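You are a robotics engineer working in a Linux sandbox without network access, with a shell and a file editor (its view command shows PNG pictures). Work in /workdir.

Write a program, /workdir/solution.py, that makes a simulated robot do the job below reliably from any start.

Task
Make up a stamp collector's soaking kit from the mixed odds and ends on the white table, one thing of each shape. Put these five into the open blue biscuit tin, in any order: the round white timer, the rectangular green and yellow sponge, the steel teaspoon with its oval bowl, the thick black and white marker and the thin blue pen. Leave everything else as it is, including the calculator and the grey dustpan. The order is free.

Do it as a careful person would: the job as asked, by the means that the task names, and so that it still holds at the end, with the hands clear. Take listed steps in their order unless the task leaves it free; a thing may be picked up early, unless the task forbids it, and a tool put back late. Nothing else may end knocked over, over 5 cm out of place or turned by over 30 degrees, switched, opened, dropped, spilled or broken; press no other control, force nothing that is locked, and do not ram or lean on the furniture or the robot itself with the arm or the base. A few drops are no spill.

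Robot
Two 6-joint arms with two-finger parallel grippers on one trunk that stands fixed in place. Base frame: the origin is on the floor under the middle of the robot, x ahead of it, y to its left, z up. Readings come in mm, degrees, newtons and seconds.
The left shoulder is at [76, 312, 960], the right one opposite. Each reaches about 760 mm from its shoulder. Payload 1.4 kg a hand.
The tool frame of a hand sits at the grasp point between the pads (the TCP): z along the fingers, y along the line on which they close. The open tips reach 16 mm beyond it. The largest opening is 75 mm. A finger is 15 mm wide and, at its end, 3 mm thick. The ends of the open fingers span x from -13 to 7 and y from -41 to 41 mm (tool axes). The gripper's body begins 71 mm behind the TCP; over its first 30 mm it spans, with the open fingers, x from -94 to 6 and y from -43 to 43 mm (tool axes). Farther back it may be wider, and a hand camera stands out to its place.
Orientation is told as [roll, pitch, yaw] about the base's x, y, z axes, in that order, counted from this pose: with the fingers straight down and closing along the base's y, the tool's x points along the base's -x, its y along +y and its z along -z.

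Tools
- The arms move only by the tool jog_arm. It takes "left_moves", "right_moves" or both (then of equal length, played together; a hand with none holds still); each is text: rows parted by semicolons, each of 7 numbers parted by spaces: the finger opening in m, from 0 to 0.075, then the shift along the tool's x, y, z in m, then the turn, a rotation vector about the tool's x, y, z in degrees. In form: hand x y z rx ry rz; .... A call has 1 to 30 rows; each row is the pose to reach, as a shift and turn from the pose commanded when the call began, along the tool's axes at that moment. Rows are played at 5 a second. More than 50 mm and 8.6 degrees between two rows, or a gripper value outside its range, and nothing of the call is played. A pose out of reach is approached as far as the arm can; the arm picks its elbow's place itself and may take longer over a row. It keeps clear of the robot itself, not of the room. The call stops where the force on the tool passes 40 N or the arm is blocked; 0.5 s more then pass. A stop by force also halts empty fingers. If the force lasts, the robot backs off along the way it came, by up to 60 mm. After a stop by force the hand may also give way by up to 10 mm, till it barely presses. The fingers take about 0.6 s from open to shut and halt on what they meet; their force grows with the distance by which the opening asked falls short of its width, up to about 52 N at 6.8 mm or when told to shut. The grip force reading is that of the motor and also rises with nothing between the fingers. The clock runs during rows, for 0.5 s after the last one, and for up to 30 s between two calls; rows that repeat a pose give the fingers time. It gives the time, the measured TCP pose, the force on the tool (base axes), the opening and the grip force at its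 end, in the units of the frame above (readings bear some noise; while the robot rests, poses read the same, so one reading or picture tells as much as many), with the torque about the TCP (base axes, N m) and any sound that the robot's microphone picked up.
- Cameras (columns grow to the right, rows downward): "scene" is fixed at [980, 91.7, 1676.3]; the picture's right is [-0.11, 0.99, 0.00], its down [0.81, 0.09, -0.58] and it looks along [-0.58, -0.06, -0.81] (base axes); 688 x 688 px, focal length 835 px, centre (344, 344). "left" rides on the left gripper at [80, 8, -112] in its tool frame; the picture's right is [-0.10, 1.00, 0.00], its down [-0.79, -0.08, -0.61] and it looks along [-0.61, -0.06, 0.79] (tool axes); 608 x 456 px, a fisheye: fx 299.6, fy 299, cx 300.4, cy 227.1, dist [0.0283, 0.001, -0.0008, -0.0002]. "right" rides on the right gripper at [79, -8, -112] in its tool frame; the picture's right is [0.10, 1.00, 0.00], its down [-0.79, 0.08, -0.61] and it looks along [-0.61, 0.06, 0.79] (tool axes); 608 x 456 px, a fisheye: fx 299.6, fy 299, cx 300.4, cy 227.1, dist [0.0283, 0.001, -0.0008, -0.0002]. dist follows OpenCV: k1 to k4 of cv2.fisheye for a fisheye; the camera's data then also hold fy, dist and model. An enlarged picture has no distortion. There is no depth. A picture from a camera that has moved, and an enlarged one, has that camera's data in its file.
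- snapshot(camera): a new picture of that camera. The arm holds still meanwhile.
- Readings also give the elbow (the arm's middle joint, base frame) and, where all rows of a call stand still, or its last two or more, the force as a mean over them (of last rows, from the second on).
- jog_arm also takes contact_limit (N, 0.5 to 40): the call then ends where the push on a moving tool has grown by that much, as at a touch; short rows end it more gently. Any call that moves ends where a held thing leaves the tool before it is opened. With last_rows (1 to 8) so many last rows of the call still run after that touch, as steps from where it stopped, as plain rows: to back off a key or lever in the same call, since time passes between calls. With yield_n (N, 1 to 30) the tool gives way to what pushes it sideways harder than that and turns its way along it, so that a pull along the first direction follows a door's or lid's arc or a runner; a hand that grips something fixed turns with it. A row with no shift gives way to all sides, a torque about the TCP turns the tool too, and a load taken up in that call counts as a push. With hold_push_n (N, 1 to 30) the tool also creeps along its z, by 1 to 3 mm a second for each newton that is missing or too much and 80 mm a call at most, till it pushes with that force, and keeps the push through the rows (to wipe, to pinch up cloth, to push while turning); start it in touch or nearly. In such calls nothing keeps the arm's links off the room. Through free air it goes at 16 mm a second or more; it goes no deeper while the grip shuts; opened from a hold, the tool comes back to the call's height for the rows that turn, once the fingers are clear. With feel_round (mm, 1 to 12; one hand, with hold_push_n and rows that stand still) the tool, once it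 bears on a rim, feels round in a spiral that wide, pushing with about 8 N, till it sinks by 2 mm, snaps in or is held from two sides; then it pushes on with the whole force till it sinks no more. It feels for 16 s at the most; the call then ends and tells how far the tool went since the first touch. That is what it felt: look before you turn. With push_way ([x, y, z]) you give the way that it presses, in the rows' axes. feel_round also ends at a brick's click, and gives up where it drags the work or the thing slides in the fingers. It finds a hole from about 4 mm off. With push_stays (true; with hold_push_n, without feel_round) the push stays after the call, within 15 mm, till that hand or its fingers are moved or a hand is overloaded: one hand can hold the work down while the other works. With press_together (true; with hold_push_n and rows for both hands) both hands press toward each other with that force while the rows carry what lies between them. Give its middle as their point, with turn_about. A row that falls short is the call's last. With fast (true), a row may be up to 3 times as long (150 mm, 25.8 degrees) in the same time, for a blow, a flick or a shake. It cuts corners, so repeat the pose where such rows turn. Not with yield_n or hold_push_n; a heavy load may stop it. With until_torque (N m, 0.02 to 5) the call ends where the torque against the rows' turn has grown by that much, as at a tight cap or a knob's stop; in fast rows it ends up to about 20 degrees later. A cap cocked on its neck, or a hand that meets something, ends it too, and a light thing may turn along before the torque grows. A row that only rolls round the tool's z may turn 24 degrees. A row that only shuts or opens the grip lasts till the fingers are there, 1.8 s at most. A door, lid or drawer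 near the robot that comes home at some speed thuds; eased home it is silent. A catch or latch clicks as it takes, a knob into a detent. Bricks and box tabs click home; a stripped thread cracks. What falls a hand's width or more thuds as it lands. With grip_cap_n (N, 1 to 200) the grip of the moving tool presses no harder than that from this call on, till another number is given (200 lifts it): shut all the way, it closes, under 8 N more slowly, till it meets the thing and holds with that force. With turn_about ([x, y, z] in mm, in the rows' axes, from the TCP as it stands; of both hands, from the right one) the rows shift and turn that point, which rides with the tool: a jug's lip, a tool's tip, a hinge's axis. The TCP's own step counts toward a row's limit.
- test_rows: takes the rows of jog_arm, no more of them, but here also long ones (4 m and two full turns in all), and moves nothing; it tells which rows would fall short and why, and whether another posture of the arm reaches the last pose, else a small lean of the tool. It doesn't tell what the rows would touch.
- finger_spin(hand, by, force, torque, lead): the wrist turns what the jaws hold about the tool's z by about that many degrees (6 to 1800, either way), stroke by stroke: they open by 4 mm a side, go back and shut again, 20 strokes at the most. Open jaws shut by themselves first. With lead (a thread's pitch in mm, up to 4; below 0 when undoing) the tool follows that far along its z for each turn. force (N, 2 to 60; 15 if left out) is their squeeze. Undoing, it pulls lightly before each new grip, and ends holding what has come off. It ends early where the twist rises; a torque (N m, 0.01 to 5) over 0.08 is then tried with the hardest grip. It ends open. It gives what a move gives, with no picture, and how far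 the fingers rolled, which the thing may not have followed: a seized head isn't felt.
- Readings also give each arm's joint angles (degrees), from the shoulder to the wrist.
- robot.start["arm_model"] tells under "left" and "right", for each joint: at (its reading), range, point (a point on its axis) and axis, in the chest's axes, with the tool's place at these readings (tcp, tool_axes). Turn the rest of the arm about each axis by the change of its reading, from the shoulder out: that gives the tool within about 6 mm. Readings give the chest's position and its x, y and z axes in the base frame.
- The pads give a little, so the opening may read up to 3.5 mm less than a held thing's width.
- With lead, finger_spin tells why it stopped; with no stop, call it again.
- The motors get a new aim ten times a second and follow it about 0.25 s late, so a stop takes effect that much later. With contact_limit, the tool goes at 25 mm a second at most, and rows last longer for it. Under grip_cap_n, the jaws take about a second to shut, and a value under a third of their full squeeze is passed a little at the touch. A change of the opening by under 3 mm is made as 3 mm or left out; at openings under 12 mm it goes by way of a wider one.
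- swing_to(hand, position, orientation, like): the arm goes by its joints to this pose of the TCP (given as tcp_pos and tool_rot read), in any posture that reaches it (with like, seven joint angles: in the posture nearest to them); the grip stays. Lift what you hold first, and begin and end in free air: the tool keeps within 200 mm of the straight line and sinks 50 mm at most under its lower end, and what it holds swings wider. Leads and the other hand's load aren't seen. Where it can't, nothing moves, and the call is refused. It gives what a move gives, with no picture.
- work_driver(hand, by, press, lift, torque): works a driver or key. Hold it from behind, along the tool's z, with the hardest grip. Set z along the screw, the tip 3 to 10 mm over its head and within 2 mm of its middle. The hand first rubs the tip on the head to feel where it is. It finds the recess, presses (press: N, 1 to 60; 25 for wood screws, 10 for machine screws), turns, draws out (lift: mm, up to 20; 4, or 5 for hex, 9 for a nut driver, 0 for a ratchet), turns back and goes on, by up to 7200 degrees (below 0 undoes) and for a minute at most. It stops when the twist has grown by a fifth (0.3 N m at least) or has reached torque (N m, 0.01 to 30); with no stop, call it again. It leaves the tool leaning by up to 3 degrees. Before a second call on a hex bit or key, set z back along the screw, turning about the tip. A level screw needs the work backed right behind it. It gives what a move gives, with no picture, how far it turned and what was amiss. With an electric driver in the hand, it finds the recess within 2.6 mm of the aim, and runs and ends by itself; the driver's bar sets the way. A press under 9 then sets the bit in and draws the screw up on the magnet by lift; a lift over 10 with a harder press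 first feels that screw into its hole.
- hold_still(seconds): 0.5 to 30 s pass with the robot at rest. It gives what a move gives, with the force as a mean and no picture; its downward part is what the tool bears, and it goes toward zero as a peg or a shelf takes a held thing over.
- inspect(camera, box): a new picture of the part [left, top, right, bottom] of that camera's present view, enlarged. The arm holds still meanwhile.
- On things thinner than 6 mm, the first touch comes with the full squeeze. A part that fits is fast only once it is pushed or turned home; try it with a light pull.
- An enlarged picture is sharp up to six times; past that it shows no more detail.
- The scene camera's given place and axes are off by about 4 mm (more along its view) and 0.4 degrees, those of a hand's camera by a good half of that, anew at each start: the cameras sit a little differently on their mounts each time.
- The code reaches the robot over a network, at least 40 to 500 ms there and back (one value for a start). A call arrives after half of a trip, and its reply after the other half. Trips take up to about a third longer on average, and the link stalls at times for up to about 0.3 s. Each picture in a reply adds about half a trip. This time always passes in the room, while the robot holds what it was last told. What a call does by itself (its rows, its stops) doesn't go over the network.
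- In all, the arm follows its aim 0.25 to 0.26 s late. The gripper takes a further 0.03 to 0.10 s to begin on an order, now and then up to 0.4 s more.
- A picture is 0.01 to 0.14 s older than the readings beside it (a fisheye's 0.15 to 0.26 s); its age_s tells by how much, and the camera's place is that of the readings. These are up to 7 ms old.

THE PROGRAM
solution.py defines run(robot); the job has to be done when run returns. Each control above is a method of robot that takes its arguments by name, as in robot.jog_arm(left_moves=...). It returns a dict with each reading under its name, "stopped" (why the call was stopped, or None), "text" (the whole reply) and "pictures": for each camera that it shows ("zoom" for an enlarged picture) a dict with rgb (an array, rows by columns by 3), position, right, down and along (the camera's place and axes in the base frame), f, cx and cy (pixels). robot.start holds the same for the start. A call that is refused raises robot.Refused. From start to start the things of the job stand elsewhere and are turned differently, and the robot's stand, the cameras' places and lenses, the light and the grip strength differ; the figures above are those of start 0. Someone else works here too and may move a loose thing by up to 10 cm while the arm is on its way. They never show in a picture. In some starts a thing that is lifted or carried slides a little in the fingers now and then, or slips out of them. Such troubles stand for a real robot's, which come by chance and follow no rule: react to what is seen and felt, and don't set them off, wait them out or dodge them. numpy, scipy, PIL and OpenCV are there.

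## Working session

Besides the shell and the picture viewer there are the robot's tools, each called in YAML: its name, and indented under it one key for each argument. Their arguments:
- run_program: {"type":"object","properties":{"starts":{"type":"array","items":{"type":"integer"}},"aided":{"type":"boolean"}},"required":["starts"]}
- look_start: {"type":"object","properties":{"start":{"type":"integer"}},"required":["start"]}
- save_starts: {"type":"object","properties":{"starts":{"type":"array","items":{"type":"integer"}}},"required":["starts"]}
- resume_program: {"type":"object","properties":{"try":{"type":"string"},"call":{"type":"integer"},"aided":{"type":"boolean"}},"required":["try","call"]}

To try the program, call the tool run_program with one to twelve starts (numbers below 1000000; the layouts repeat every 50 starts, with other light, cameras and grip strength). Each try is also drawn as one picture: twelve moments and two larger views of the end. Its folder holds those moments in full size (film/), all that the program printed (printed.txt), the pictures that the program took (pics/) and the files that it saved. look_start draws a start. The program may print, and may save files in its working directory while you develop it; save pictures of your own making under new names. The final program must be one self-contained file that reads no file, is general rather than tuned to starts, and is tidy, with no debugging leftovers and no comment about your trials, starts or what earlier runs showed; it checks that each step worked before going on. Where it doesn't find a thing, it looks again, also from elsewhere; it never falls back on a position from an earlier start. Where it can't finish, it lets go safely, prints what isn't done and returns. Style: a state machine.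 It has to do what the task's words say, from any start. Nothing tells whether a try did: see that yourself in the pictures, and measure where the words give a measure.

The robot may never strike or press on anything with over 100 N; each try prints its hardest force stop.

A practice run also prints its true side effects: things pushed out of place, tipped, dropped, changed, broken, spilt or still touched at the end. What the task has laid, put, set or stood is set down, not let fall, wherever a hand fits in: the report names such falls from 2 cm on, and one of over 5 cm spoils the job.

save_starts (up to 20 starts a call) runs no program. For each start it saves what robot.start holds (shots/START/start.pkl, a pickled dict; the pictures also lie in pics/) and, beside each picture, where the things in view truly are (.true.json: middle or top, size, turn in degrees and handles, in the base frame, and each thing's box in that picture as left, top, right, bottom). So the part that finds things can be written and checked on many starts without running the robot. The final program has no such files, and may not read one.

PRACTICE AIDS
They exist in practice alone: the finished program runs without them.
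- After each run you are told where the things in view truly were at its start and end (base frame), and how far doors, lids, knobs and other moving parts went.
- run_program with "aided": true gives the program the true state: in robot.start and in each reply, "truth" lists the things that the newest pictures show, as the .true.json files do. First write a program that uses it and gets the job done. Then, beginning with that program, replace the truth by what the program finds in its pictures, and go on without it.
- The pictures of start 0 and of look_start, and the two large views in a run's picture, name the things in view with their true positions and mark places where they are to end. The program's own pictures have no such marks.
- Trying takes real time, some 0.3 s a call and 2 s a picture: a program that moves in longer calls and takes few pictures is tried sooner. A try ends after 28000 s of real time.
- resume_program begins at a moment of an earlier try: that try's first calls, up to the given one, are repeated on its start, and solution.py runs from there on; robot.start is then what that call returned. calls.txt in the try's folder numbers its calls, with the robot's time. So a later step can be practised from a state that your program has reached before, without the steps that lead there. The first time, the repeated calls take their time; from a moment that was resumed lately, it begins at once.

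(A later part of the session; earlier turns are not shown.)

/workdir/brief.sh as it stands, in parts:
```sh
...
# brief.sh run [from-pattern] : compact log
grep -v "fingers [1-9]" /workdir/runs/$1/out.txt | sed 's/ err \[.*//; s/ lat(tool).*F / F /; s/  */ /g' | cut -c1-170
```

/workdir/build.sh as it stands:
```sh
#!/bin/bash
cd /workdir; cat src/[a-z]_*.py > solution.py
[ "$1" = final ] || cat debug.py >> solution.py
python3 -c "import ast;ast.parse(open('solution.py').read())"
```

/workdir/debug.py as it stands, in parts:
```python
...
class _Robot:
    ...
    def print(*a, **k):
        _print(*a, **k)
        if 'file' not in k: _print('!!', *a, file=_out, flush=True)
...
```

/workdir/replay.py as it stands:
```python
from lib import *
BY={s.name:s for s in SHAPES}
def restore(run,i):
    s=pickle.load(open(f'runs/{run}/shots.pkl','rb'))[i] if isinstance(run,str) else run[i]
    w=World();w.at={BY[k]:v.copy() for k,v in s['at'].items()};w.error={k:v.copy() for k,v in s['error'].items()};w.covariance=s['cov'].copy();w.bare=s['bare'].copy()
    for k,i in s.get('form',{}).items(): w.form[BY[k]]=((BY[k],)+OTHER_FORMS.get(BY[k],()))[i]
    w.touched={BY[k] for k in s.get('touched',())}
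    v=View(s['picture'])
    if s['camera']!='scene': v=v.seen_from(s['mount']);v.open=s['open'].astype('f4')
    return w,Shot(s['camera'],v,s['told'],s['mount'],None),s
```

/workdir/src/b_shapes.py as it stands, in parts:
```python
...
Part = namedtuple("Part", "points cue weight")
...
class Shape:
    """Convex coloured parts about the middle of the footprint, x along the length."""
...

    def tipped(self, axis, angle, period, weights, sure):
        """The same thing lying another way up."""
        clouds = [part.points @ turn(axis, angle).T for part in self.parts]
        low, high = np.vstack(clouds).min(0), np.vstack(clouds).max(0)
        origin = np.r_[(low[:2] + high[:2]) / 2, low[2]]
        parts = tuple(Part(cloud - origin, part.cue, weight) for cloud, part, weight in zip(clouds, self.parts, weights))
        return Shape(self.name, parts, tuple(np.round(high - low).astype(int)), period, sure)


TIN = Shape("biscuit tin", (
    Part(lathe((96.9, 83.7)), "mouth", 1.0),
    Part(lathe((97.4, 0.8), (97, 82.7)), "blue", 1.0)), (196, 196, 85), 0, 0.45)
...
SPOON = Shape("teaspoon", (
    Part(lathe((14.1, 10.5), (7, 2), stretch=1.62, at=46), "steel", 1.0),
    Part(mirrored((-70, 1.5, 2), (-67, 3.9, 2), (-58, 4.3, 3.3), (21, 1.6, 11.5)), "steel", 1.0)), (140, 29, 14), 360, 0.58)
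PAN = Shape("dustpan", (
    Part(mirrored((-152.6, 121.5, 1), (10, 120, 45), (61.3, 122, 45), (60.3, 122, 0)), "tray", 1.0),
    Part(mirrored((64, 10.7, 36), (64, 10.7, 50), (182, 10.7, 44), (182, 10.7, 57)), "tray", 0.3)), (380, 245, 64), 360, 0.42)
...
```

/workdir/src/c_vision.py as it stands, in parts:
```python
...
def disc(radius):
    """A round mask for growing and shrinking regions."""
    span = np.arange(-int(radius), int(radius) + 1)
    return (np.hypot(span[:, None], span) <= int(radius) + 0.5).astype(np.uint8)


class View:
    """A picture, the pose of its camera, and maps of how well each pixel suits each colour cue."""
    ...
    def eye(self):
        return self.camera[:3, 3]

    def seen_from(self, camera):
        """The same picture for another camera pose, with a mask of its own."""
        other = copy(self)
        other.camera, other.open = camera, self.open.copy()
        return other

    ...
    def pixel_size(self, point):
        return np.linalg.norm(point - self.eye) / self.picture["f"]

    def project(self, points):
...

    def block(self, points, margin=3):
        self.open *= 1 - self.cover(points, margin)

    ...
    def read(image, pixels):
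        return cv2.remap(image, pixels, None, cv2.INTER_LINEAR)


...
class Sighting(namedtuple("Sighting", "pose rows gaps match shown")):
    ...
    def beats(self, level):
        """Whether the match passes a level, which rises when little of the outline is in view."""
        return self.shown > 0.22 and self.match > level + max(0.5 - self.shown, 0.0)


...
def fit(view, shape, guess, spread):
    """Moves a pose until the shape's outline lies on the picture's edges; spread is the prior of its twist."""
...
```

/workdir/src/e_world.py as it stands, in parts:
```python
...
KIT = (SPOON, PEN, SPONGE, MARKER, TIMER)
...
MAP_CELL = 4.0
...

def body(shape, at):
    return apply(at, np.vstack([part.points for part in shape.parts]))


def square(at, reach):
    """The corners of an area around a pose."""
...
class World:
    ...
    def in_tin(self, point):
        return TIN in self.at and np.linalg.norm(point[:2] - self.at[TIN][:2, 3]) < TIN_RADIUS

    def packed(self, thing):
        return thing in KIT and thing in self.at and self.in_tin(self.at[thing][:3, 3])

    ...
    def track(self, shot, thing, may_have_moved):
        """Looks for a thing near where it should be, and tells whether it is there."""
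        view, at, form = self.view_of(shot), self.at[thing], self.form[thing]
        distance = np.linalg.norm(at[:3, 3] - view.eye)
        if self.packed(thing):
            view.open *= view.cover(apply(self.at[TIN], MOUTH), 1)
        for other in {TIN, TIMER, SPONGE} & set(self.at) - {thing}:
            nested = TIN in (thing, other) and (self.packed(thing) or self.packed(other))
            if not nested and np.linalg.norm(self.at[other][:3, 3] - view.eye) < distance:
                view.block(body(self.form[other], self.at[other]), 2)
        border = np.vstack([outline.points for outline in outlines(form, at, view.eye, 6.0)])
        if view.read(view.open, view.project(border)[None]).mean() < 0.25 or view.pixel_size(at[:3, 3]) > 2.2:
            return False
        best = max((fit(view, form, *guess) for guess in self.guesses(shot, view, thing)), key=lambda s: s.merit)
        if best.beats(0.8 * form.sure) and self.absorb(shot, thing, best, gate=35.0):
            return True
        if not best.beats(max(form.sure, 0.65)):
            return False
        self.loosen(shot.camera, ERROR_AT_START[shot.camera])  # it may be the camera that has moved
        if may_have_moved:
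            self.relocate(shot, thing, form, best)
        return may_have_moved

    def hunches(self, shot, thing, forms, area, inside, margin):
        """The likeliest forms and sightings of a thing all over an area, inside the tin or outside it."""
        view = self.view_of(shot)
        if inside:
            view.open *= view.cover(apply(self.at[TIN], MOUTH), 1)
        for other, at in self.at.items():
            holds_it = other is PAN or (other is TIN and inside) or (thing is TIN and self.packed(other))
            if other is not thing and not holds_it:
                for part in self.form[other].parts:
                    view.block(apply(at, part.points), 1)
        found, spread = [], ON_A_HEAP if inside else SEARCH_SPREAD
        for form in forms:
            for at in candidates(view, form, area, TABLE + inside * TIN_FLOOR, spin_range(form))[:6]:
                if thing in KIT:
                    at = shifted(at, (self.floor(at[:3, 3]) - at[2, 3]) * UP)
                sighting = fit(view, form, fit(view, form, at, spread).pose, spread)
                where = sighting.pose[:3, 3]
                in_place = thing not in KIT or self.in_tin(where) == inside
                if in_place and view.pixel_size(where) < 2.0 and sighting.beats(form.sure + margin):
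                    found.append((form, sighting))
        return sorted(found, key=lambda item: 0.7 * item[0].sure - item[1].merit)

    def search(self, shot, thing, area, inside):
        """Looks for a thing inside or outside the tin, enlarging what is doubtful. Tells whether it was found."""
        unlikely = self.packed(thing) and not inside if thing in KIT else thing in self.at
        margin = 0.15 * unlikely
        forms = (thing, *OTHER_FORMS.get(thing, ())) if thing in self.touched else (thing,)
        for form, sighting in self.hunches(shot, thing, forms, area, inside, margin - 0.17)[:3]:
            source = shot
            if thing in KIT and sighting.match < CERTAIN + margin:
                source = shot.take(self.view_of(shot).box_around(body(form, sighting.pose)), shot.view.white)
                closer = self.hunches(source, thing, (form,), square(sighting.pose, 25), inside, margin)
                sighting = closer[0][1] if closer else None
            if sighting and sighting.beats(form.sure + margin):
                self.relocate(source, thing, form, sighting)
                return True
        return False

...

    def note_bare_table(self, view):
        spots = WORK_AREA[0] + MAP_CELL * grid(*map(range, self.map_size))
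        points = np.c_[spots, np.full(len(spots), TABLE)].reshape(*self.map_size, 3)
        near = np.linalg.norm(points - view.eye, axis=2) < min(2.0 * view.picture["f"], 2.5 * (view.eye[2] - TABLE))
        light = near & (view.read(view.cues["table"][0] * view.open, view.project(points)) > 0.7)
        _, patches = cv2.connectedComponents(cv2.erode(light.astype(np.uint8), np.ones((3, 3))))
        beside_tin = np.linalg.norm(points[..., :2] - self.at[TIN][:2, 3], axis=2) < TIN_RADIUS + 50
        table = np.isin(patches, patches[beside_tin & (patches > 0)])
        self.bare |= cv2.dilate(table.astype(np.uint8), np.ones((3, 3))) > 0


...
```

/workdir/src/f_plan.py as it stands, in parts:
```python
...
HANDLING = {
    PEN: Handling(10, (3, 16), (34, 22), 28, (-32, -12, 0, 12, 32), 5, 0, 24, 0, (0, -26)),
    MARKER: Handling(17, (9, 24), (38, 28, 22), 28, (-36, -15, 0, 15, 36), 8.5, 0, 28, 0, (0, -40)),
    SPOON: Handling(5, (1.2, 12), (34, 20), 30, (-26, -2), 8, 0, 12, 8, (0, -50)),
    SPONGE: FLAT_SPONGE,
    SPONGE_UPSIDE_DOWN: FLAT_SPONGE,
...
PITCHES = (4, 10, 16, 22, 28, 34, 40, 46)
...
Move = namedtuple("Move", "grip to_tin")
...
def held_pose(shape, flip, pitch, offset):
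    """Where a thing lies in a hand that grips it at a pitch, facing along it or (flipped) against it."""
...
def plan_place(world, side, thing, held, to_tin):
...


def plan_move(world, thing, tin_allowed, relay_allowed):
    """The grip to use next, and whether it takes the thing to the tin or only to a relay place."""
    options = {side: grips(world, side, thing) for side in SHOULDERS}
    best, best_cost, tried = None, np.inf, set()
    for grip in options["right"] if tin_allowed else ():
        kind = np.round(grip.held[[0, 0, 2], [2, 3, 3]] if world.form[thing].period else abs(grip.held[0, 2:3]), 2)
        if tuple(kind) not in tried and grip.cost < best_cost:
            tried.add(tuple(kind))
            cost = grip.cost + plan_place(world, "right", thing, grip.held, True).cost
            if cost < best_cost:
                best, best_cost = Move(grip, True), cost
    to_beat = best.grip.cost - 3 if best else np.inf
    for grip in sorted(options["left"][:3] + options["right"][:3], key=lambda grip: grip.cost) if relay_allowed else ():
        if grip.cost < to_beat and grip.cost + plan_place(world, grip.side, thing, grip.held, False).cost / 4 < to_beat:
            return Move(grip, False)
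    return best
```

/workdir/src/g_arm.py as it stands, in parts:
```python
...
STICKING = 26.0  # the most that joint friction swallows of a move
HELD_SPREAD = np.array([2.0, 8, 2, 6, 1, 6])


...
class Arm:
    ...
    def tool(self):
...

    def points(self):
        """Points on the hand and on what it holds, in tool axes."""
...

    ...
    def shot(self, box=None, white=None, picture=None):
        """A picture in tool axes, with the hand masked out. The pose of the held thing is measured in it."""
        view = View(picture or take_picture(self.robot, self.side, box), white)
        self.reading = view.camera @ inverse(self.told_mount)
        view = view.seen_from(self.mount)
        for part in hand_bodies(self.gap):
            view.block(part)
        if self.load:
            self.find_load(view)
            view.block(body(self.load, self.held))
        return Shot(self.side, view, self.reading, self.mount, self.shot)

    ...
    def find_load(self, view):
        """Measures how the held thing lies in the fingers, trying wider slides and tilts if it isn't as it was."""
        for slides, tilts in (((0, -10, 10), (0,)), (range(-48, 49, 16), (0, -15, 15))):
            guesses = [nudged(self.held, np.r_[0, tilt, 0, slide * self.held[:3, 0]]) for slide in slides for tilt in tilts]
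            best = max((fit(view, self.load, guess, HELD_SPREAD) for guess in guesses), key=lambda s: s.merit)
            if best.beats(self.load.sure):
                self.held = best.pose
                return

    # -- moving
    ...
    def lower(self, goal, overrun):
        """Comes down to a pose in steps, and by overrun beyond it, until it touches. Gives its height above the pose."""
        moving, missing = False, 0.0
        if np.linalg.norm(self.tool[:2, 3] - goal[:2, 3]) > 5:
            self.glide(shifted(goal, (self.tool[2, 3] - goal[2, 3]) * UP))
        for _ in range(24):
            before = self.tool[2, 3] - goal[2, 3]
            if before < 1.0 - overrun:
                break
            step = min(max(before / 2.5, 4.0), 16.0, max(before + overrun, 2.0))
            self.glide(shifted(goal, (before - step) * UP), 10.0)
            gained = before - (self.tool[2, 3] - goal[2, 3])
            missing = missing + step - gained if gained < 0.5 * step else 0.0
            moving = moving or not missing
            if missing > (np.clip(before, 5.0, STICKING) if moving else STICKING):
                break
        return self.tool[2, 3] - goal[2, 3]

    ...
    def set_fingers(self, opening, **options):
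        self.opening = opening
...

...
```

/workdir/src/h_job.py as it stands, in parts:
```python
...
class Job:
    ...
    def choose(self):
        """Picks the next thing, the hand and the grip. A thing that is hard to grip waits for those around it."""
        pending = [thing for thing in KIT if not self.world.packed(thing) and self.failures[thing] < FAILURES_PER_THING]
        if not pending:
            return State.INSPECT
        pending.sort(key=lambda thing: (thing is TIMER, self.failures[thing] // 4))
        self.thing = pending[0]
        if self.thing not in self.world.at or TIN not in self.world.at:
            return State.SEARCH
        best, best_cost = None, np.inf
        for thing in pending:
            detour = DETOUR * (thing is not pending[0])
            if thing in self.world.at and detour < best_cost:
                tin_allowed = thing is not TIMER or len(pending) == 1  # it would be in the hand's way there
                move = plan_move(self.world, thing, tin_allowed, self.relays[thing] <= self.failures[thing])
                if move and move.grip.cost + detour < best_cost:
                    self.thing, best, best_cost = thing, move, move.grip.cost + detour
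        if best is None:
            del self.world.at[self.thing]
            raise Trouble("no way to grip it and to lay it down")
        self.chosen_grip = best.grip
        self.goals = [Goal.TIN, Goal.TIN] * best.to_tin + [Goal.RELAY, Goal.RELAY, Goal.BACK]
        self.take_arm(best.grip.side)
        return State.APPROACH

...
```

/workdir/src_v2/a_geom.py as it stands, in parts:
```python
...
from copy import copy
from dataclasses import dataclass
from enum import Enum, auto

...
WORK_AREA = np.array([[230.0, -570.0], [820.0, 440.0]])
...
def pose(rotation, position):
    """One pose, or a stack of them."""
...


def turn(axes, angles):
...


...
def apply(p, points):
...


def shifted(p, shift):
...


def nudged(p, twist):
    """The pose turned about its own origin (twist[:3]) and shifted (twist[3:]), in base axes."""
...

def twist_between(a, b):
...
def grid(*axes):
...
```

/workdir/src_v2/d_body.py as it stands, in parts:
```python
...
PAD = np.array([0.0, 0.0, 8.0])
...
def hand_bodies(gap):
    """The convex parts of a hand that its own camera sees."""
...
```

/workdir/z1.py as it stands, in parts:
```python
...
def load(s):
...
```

View /workdir/pics/m.png

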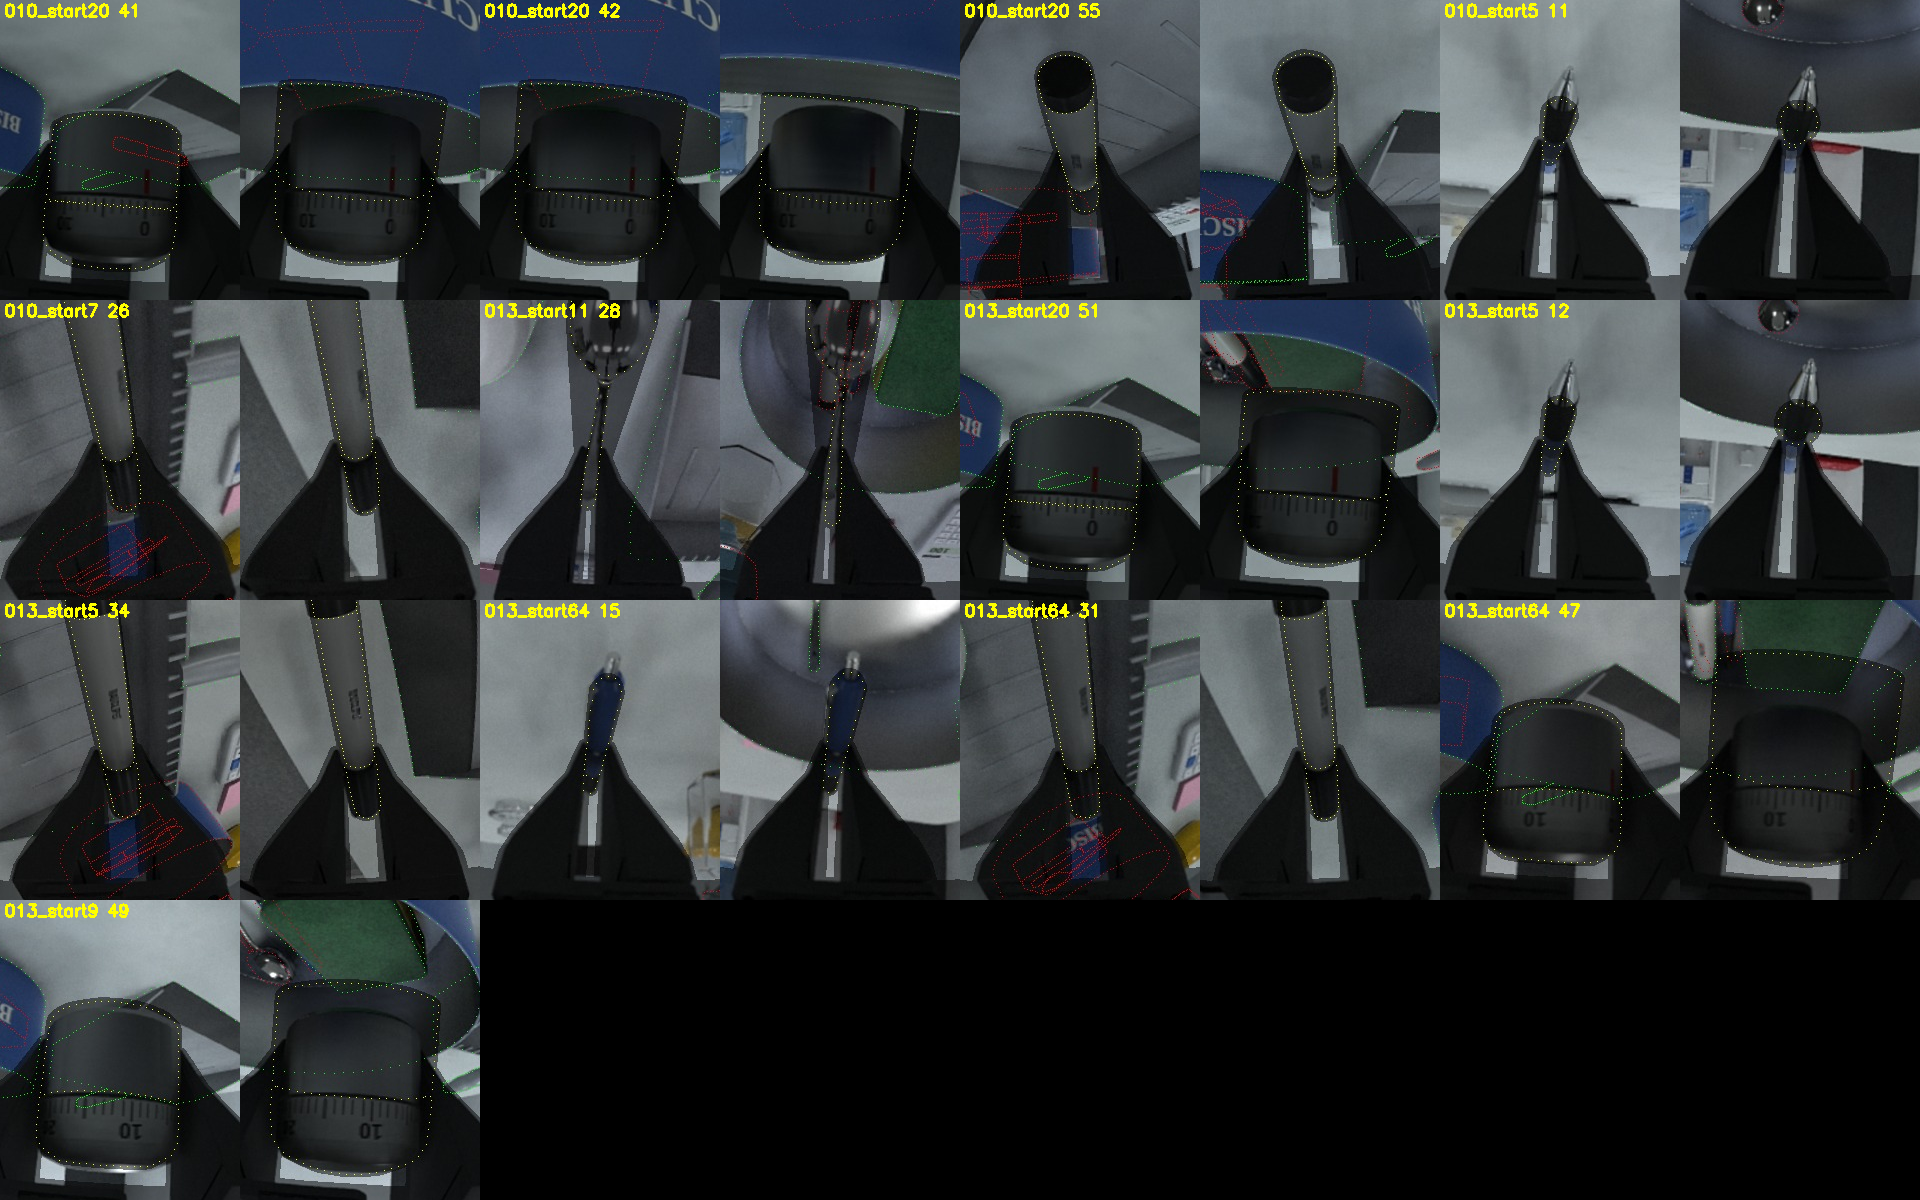

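```bash
cd /workdir && rm -rf src_v3 && cp -r src src_v3 && python3 - <<'EOF'
import re
def sub(path, old, new):
    s=open(path).read(); assert s.count(old)==1,(path,old,s.count(old)); open(path,'w').write(s.replace(old,new))
sub('src/b_shapes.py','''    def tipped(self, axis, angle, period, weights, sure):
        """The same thing lying another way up."""
        clouds = [part.points @ turn(axis, angle).T for part in self.parts]
        low, high = np.vstack(clouds).min(0), np.vstack(clouds).max(0)
        origin = np.r_[(low[:2] + high[:2]) / 2, low[2]]
        parts = tuple(Part(cloud - origin, part.cue, weight) for cloud, part, weight in zip(clouds, self.parts, weights))
        return Shape(self.name, parts, tuple(np.round(high - low).astype(int)), period, sure)
''','''    def points(self, at):
        return apply(at, np.vstack([part.points for part in self.parts]))

    def moved(self, by):
        return replace(self, parts=tuple(part._replace(points=apply(by, part.points)) for part in self.parts))

    def tipped(self, axis, angle, period, weights, sure):
        """The same thing lying another way up."""
        tip = pose(turn(axis, angle), np.zeros(3))
        low, high = self.points(tip).min(0), self.points(tip).max(0)
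        parts = self.moved(shifted(tip, -np.r_[(low[:2] + high[:2]) / 2, low[2]])).parts
        parts = tuple(part._replace(weight=weight) for part, weight in zip(parts, weights))
        return Shape(self.name, parts, tuple(np.round(high - low).astype(int)), period, sure)
''')
sub('src/a_geom.py','import dataclass\n','import dataclass, replace\n')
sub('src/e_world.py','''def body(shape, at):
    return apply(at, np.vstack([part.points for part in shape.parts]))


''','')
sub('src/e_world.py','body(self.form[other], self.at[other])','self.form[other].points(self.at[other])')
sub('src/e_world.py','body(form, sighting.pose)','form.points(sighting.pose)')
sub('src/g_arm.py','body(self.load, self.held)','self.load.points(self.held)')
EOF
echo 'def body(s,at): return s.points(at)' >> lib.py
cat > test_held2.py <<'EOF'
from replay import *
import os
FORMS={s.name:s for s in KIT}
SP=np.array(eval(os.environ.get('SP','[1,4,1.5,1.5,1,1.5]')),float)
def nominal(form,held):
    f,p,o=grid((0,180),PITCHES,HANDLING[form].offsets).T;H=held_pose(form,f,p,o)
    return min(H,key=lambda h:np.linalg.norm(twist_between(h,held)*[1,1,1,.5,.5,.5]))
ims=[]
for run in sys.argv[1:]:
    S=pickle.load(open(f'runs/{run}/shots.pkl','rb'))
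    for i,b in enumerate(S):
        if not b.get('load'): continue
        form=FORMS[b['load']]
        if S[i-1].get('load')!=b['load']: held=nominal(form,b['held']);o=f'\n{run} {i} {form.name[:4]}';print(o,end='')
        v=View(b['picture']).seen_from(b['mount'])
        for part in hand_bodies(b['gap']): v.block(part)
        ab=shifted(held,-PAD);sh=form.moved(ab)
        swings=(0,-10,10,-20,20,-32,32,-45,45)
        fs=[fit(v,sh,pose(turn('y',a),PAD),SP) for a in swings]
        k=max(range(len(fs)),key=lambda k:fs[k].merit-.003*abs(swings[k]))
        d=twist_between(pose(np.eye(3),PAD),fs[k].pose)
        print(' | %.2f/%.1f'%(fs[0].match,fs[0].shown)+(' SW%d %.2f/%.1f'%(swings[k],fs[k].match,fs[k].shown) if k else ''),'%.0f(%.0f,%.0f)'%(d[1],d[3],d[5]),end='')
        if fs[k].beats(form.sure): held=fs[k].pose@ab
        else: print('x',end='')
print()
EOF
(python3 test_held2.py 010_start20 010_start5 013_start11 013_start20 > /tmp/a.txt & python3 test_held2.py 013_start5 013_start64 013_start9 013_start69 > /tmp/b.txt; wait); cat /tmp/a.txt /tmp/b.txt | sort -k3,3 -s | sed 's/_start/s/'
```

```text
010s20 50 mark | 0.52/0.6 1(2,2)x
010s20 54 mark | 0.64/0.7 -0(1,-0) | 0.54/0.7 SW-10 0.64/0.7 -0(-0,-0)
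010s20 59 mark | 0.64/0.6 1(-1,-1) | 0.43/0.6 1(0,0)x
010s20 64 mark | 0.70/0.6 1(3,-0) | 0.92/0.6 0(2,0)
010s20 69 mark | 0.89/0.6 1(1,-0) | 0.90/0.6 0(0,-1)
010s20 74 mark | 0.86/0.6 0(2,-1) | 0.87/0.6 0(0,-1)
010s20 79 mark | 0.90/0.6 0(0,-1) | 0.86/0.6 0(0,-0)
010s20 84 mark | 0.84/0.6 SW10 0.90/0.6 2(3,-1) | 0.92/0.6 0(1,-1)
010s20 89 mark | 0.89/0.6 1(2,-0) | 0.87/0.6 0(0,-1)
013s11 20 mark | 0.81/0.6 1(4,2) | 0.85/0.7 0(0,1)
013s20 31 mark | 0.70/0.7 SW10 0.78/0.7 3(2,3) | 0.89/0.7 -1(-0,1)
013s20 39 mark | 0.29/0.7 SW-10 0.41/0.7 2(-2,1)x | 0.28/0.7 3(-2,1)x
013s5 33 mark | 0.92/0.7 2(4,3) | 0.70/0.7 -1(0,2)
013s5 38 mark | 0.89/0.7 0(1,0) | 0.90/0.7 1(1,0)
013s64 30 mark | 0.92/0.7 2(5,2) | 0.71/0.7 -0(1,1)
013s64 35 mark | 0.99/0.8 0(2,0) | 0.86/0.8 0(0,0)
013s9 27 mark | 0.60/0.7 SW10 0.64/0.7 -2(3,1) | 0.67/0.7 SW10 0.76/0.7 5(3,3)
013s9 33 mark | 0.95/0.8 0(2,-0) | 0.82/0.8 -0(1,-0)
013s69 26 mark | 0.76/0.8 1(3,3) | 0.71/0.8 1(1,2)
013s69 32 mark | 1.00/0.8 0(2,-0) | 0.96/0.8 0(0,0)
010s20 10 pen | 0.74/0.5 SW10 0.82/0.6 6(0,0) | 0.87/0.6 -0(-0,0)
010s5 10 pen | 0.54/0.5 4(-1,0)x | 0.52/0.5 6(-1,-0)x
013s11 10 pen | 0.90/0.6 2(0,1) | 0.93/0.6 0(-0,0)
013s20 14 pen | 0.84/0.6 4(-1,-0) | 0.78/0.5 1(-0,-0)
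013s5 11 pen | 0.75/0.5 1(0,0) | 0.60/0.5 0(0,0) | 0.51/0.5 1(-0,0)x
013s64 14 pen | 0.87/0.5 0(2,1) | 0.92/0.5 1(1,0)
013s9 11 pen | 0.74/0.6 -0(-0,1) | 0.52/0.6 1(-0,0)x
013s69 10 pen | 0.83/0.5 0(1,1) | 0.88/0.5 0(1,0)
010s20 15 spon | 0.09/0.7 -6(2,1)x | 0.07/0.7 -5(3,1)x
010s20 20 spon | 0.45/0.8 -5(1,2)x | 0.47/0.8 -5(1,2)x
010s5 15 spon | 0.14/0.7 -1(3,2)x | 0.14/0.7 -1(3,2)x
010s5 20 spon | 0.46/0.8 -4(-1,1)x | 0.52/0.8 -5(-1,2)
013s11 15 spon | 0.67/0.8 -1(-2,1) | 0.65/0.8 -1(-1,1)
013s20 21 spon | 0.40/0.8 -10(2,2)x | 0.39/0.8 -10(3,2)x
013s20 26 spon | 0.40/0.8 -3(-1,1)x | 0.41/0.8 -4(-1,1)x
013s5 18 spon | 0.60/0.8 -2(1,4) | 0.67/0.8 0(-1,2)
013s5 23 spon | 0.58/0.8 -4(1,2) | 0.59/0.8 1(0,2)
013s5 28 spon | 0.55/0.8 -4(0,1) | 0.58/0.8 -0(0,0)
013s64 19 spon | 0.39/0.8 -12(3,2)x | 0.37/0.8 -13(3,2)x | 0.37/0.8 -13(3,2)x
013s64 25 spon | 0.54/0.8 -4(-0,2) | 0.50/0.8 -3(1,2)
013s9 16 spon | 0.00/0.7 SW-10 0.07/0.7 -21(4,2)x | 0.00/0.7 SW-10 0.06/0.7 -20(4,2)x | 0.01/0.7 SW-10 0.09/0.7 -20(4,2)x
013s9 22 spon | 0.46/0.8 -4(-0,1)x | 0.44/0.8 -4(-0,1)x
013s69 16 spon | 0.50/0.8 -8(3,2)x | 0.50/0.8 -7(3,3)x
013s69 21 spon | 0.50/0.8 -3(-1,2) | 0.59/0.8 1(-1,2)
010s20 5 teas | 0.90/0.3 3(-0,0) | 0.11/0.3 -0(0,-0)x
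010s5 5 teas | 0.81/0.4 -0(-0,0) | 0.29/0.4 1(-0,-0)x
013s11 27 teas | 0.77/0.6 1(0,-0) | 0.40/0.6 SW10 0.56/0.6 4(0,1)x | 0.47/0.6 0(-1,0)x
013s20 8 teas | 0.81/0.4 0(0,0) | 0.26/0.4 0(-0,0)x
013s5 5 teas | 0.84/0.4 SW-10 1.00/0.4 -4(-1,0) | 0.29/0.4 2(-0,-0)x
013s64 9 teas | 0.74/0.6 SW-10 0.92/0.6 -3(-1,1) | 0.27/0.5 0(0,1)x
013s9 5 teas | 0.61/0.4 -2(0,0)x | 0.10/0.5 -3(0,0)x
013s69 5 teas | 0.57/0.5 -1(0,1)x | 0.22/0.6 -1(0,0)x
010s20 30 time | 0.90/0.6 -0(-1,-0)
010s20 34 time | 0.85/0.6 0(0,2) | 0.73/0.6 -1(-1,1) | 0.74/0.6 -1(-1,0)
010s20 40 time | 0.54/0.6 SW10 0.58/0.7 7(3,2)x | 0.52/0.7 SW20 0.73/0.6 18(2,3) | 0.45/0.7 SW10 0.54/0.7 18(1,-0)x
010s5 33 time | 0.92/0.6 -0(1,3) | 0.56/0.6 -0(-1,0)x
010s5 38 time | 0.59/0.6 -2(-1,-0)x | 0.61/0.6 0(-0,-1)x
013s11 5 time | 0.77/0.6 -1(1,2) | 0.61/0.6 0(-0,0)x
013s11 35 time | 0.85/0.6 -1(-0,2) | 0.95/0.6 -0(-0,1)
013s20 44 time | 0.73/0.6 1(-3,-2) | 0.68/0.6 -1(-1,0)x | 0.61/0.6 -1(-1,0)x
013s20 50 time | 0.59/0.6 -2(2,1)x | 0.53/0.7 SW20 0.69/0.7 22(3,2)x | 0.46/0.7 SW20 0.59/0.6 18(2,2)x
013s5 43 time | 0.79/0.6 1(-1,1) | 0.51/0.6 -1(-1,0)x
013s5 52 time | 0.45/0.7 3(-2,-0)x | 0.45/0.7 3(-1,-0)x
013s64 41 time | 0.92/0.6 -0(2,4) | 0.62/0.6 -0(-1,1)x
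013s64 46 time | 0.51/0.6 -1(-1,0)x | 0.59/0.6 -1(-1,0)x | 0.53/0.6 -0(-1,1)x
013s9 43 time | 0.81/0.7 -0(5,7) | 0.63/0.7 0(-0,1)x
013s9 48 time | 0.62/0.6 -1(-2,-2)x | 0.62/0.6 -0(-2,-2)x | 0.52/0.6 1(-2,-2)x
013s69 37 time | 0.76/0.6 -3(1,1) | 0.48/0.6 2(0,2)x
013s69 42 time | 0.59/0.6 0(-2,-1)x | 0.57/0.6 1(-2,-0)x
```

```bash
cd /workdir && grep -B6 -A3 "met something" runs/013_start64/out.txt | cut -c1-200; grep -h " lower " runs/013_*/out.txt | sed 's/ lat(tool).*//' | awk '{l=$NF; if (l>4.5) print}'
```

```text
   look#4 right +teas0.62/1.0 err [-1.7  1.1  0.7  7.2  6.1 12.7] TRUE tin [645.0, -122.0, 792.0]
[6] AIM teaspoon
   lower 11/0 1/4 2/4 0/2 0/2 1/2 -> left 0.8 lat(tool) [ 0.5  0.4 -0.3] rot [ 0.   0.1 -0.1] F [-3.1, -1.8, 1.2]
   look#5 right +pen0.93/0.7 +teas0.51/0.9 err [ 0.8  4.3  0.2  6.7  6.1 10.4] TRUE tin [645.0, -122.0, 792.0]
[13] GRIP teaspoon
   lower 10/9 0/5 0/5 1/5 -> left 11.4 lat(tool) [-0.8  1.6  0.6] rot [-0.8 -0.6  0.3] F [1.6, 0.5, 6.6]
!! grip, teaspoon: the hand met something 11 mm early
[17] RECOVER teaspoon
   fingers 34 -> 34.0 force 0.2 moved [0. 0. 0.]
   fingers 44.0 -> 44.1 force 0.1 moved [4.1 0.4 0.9]
   lower 3/0 10/6 -3/4 -> left 7.7
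   lower 10/9 0/5 0/5 1/5 -> left 11.4
   lower 25/0 -5/4 5/6 -0/4 -6/4 -> left 15.4
   lower 1/0 6/9 5/6 5/4 0/4 0/4 -> left 5.1
   lower 26/0 5/16 4/16 15/16 15/16 18/15 10/8 3/5 4/4 -2/4 -> left 6.7
   lower 2/7 2/7 1/6 2/5 1/5 2/4 0/4 1/4 0/4 -> left 5.4
```

```bash
cd /workdir && cat > patch.py <<'EOF'
def sub(path, old, new):
    path='/workdir/src/'+path
    s=open(path).read(); assert s.count(old)==1,(path,old,s.count(old)); open(path,'w').write(s.replace(old,new))
EOF
python3 - <<'EOF'
from patch import sub
# 1. false spoons
sub('e_world.py','''            holds_it = other is PAN or (other is TIN and inside) or (thing is TIN and self.packed(other))
            if other is not thing and not holds_it:
''','''            nested = (other is TIN and inside) or (thing is TIN and self.packed(other))
            see_into = other is PAN and thing is not SPOON  # the pan's bright edges look like a spoon's handle
            if other is not thing and not nested and not see_into:
''')
sub('e_world.py','''                in_place = thing not in KIT or self.in_tin(where) == inside
                if in_place and view.pixel_size(where) < 2.0 and sighting.beats(form.sure + margin):
''','''                in_place = thing not in KIT or self.in_tin(where) == inside
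                clear = view.pixel_size(where) < 2.0 and view.shows(form.parts[0].points, sighting.pose) > 0.3
                if in_place and clear and sighting.beats(form.sure + margin):
''')
sub('c_vision.py','''    def block(self, points, margin=3):
''','''    def shows(self, points, at):
        """The share of a thing's points that nothing masks."""
        return self.read(self.open, self.project(apply(at, points))[None]).mean()

    def block(self, points, margin=3):
''')
# 2. relay
sub('e_world.py','''    def note_bare_table(self, view):
''','''    def take_away(self, thing):
        """Forgets where a thing lay. The gap that it made in the bare table closes."""
        cells = np.round((self.form[thing].points(self.at.pop(thing))[:, :2] - WORK_AREA[0]) / MAP_CELL)
        bare = self.bare.astype(np.uint8)
        footprint = cv2.fillConvexPoly(np.zeros_like(bare), cv2.convexHull(cells[:, ::-1].astype(np.int32)), 1)
        self.bare |= cv2.dilate(footprint, disc(5)) & cv2.morphologyEx(bare, cv2.MORPH_CLOSE, disc(8)) > 0

    def note_bare_table(self, view):
''')
sub('h_job.py','''        del self.world.at[self.thing]
        arm.set_fingers(0.0,''','''        self.world.take_away(self.thing)
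        arm.set_fingers(0.0,''')
sub('f_plan.py','''    to_beat = best.grip.cost - 3 if best else np.inf
    for grip in sorted(options["left"][:3] + options["right"][:3], key=lambda grip: grip.cost) if relay_allowed else ():
        if grip.cost < to_beat and grip.cost + plan_place(world, grip.side, thing, grip.held, False).cost / 4 < to_beat:
            return Move(grip, False)
    return best
''','''    best_cost = best.grip.cost - 3 if best else np.inf
    for grip in options["left"][:4] + options["right"][:3] if relay_allowed else ():
        if grip.cost < best_cost:
            cost = grip.cost + plan_place(world, grip.side, thing, grip.held, False).cost / 4
            if cost < best_cost:
                best, best_cost = Move(grip, False), cost
    return best
''')
# 3. held pose
sub('g_arm.py','''        """Measures how the held thing lies in the fingers, trying wider slides and tilts if it isn't as it was."""
        for slides, tilts in (((0, -10, 10), (0,)), (range(-48, 49, 16), (0, -15, 15))):
            guesses = [nudged(self.held, np.r_[0, tilt, 0, slide * self.held[:3, 0]]) for slide in slides for tilt in tilts]
            best = max((fit(view, self.load, guess, HELD_SPREAD) for guess in guesses), key=lambda s: s.merit)
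            if best.beats(self.load.sure):
                self.held = best.pose
                return
''','''        """Measures how the held thing lies. It may have slid a little, or swung about the pads."""
        about_pads = shifted(self.held, -PAD)
        shape = self.load.moved(about_pads)
        unswung, *swung = (fit(view, shape, pose(turn("y", swing), PAD), HELD_SPREAD) for swing in SWINGS)
        best = max(swung, key=lambda sighting: sighting.merit)
        best = best if best.merit > unswung.merit + 0.18 else unswung
        if best.beats(shape.sure):
            self.held = best.pose @ about_pads
''')
sub('g_arm.py','HELD_SPREAD = np.array([2.0, 8, 2, 6, 1, 6])\n','HELD_SPREAD = np.array([1.0, 4, 1.5, 1.5, 1, 1.5])\nSWINGS = (0, -10, 10, -20, 20, -32, 32, -45, 45)\n')
# 4. lowering
sub('g_arm.py','''        moving, missing = False, 0.0
        if np''','''        if np''')
sub('g_arm.py','''        for _ in range(24):
''','''        start, missing = self.tool[2, 3], 0.0
        for _ in range(24):
''')
sub('g_arm.py','''            moving = moving or not missing
''','''            moving = start - self.tool[2, 3] > 4.0
''')
EOF
grep -n "def lower" -A20 src/g_arm.py; ./build.sh; (python3 test_spoon.py 11 14 24 27 9 > /tmp/a.txt &  python3 test_plan.py 5 9 20 14 > /tmp/b.txt; wait); cat /tmp/a.txt /tmp/b.txt
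```

```text
134:    def lower(self, goal, overrun):
135-        """Comes down to a pose in steps, and by overrun beyond it, until it touches. Gives its height above the pose."""
136-        if np.linalg.norm(self.tool[:2, 3] - goal[:2, 3]) > 5:
137-            self.glide(shifted(goal, (self.tool[2, 3] - goal[2, 3]) * UP))
138-        start, missing = self.tool[2, 3], 0.0
139-        for _ in range(24):
140-            before = self.tool[2, 3] - goal[2, 3]
141-            if before < 1.0 - overrun:
142-                break
143-            step = min(max(before / 2.5, 4.0), 16.0, max(before + overrun, 2.0))
144-            self.glide(shifted(goal, (before - step) * UP), 10.0)
145-            gained = before - (self.tool[2, 3] - goal[2, 3])
146-            missing = missing + step - gained if gained < 0.5 * step else 0.0
147-            moving = start - self.tool[2, 3] > 4.0
148-            if missing > (np.clip(before, 5.0, STICKING) if moving else STICKING):
149-                break
150-        return self.tool[2, 3] - goal[2, 3]
151-
152-    def holds(self, form):
153-        least, most = HANDLING[form].gaps
154-        return least < self.gap < most
11 [449. -42.] || scene TRUE 0.63/1.0/1.0 F[798 -66] 0.41/1.0/1.0 || right || left TRUE 0.54/1.0/1.0
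14 [ 466. -265.] || scene TRUE 0.53/0.6/1.0 F[ 801 -387] 0.41/1.0/1.0 || right TRUE 0.75/0.7/0.7 F[ 383 -508] 0.44/1.0/1.0 F[ 385 -440] 0.43/1.0/1.0 || left
24 [ 403. -236.] || scene TRUE 0.71/0.8/1.0 TRUE 0.71/0.8/1.0 F[ 685 -402] 0.41/0.7/1.0 || right TRUE 0.86/1.0/1.0 TRUE 0.86/1.0/1.0 || left
27 [433. -88.] || scene F[ 663 -326] 0.39/0.7/0.7 FLIP 0.40/0.5/1.0 || right TRUE 0.65/1.0/1.0 || left F[352 228] 0.44/1.0/1.0 F[351 203] 0.42/1.0/1.0 F[353 240] 0.41/1.0/1.0
 9 [519. -69.] || scene F[ 653 -314] 0.45/0.9/1.0 F[ 365 -204] 0.39/1.0/1.0 F[ 368 -129] 0.38/1.0/1.0 || right TRUE 0.83/1.0/1.0 F[ 325 -527] 0.41/1.0/1.0 || left
 5 r647 | tea R1>3 f2(-2,-34,0)b-12 | pen R1>2 f1(2,-6,0)b0 | spo L2 R1>5 f10(6,10,0)b0 | mar R16>12 f19(10,-50,0)b-28 | tim L0 R1>2 f0(2,10,30)b0 29s
 9 r638 | tea R3>2 f1(6,-34,0)b-5 | pen R1>2 f1(2,-10,0)b-10 | spo L3 R1>3 f11(10,34,0)b12 | mar L4 R1>3 f12(-2,-38,0)b-11 | tim L0 R1>2 f6(2,34,30)b0 35s
20 r684 | tea R2>8 f12(-14,-6,0)b0 | pen R1>5 f3(10,-38,0)b-24 | spo L4 R1>12 f16(-10,14,0)b8 | mar L5 R1>13 f19(10,-46,0)b-28 | tim L0 R1>4 f6(-22,14,30)b0 35s
14 r616 | tea R1>2 f1(-2,-42,0)b-8 | pen R0>1 f0(-2,-14,0)b0 | spo L2 R1>2 f9(-2,30,0)b8 | mar L4 R1>3 f12(-2,-34,0)b0 | tim L0 R0>1 f0(-2,30,30)b0 32s
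```

```bash
cd /workdir && python3 - <<'EOF'
from patch import sub
sub('e_world.py','''self.bare |= cv2.dilate(footprint, disc(5)) & cv2.morphologyEx(bare, cv2.MORPH_CLOSE, disc(8)) > 0''','''self.bare |= (cv2.dilate(footprint, disc(5)) & cv2.morphologyEx(bare, cv2.MORPH_CLOSE, disc(8))) > 0''')
EOF
./build.sh
```

```text
(no output)
```

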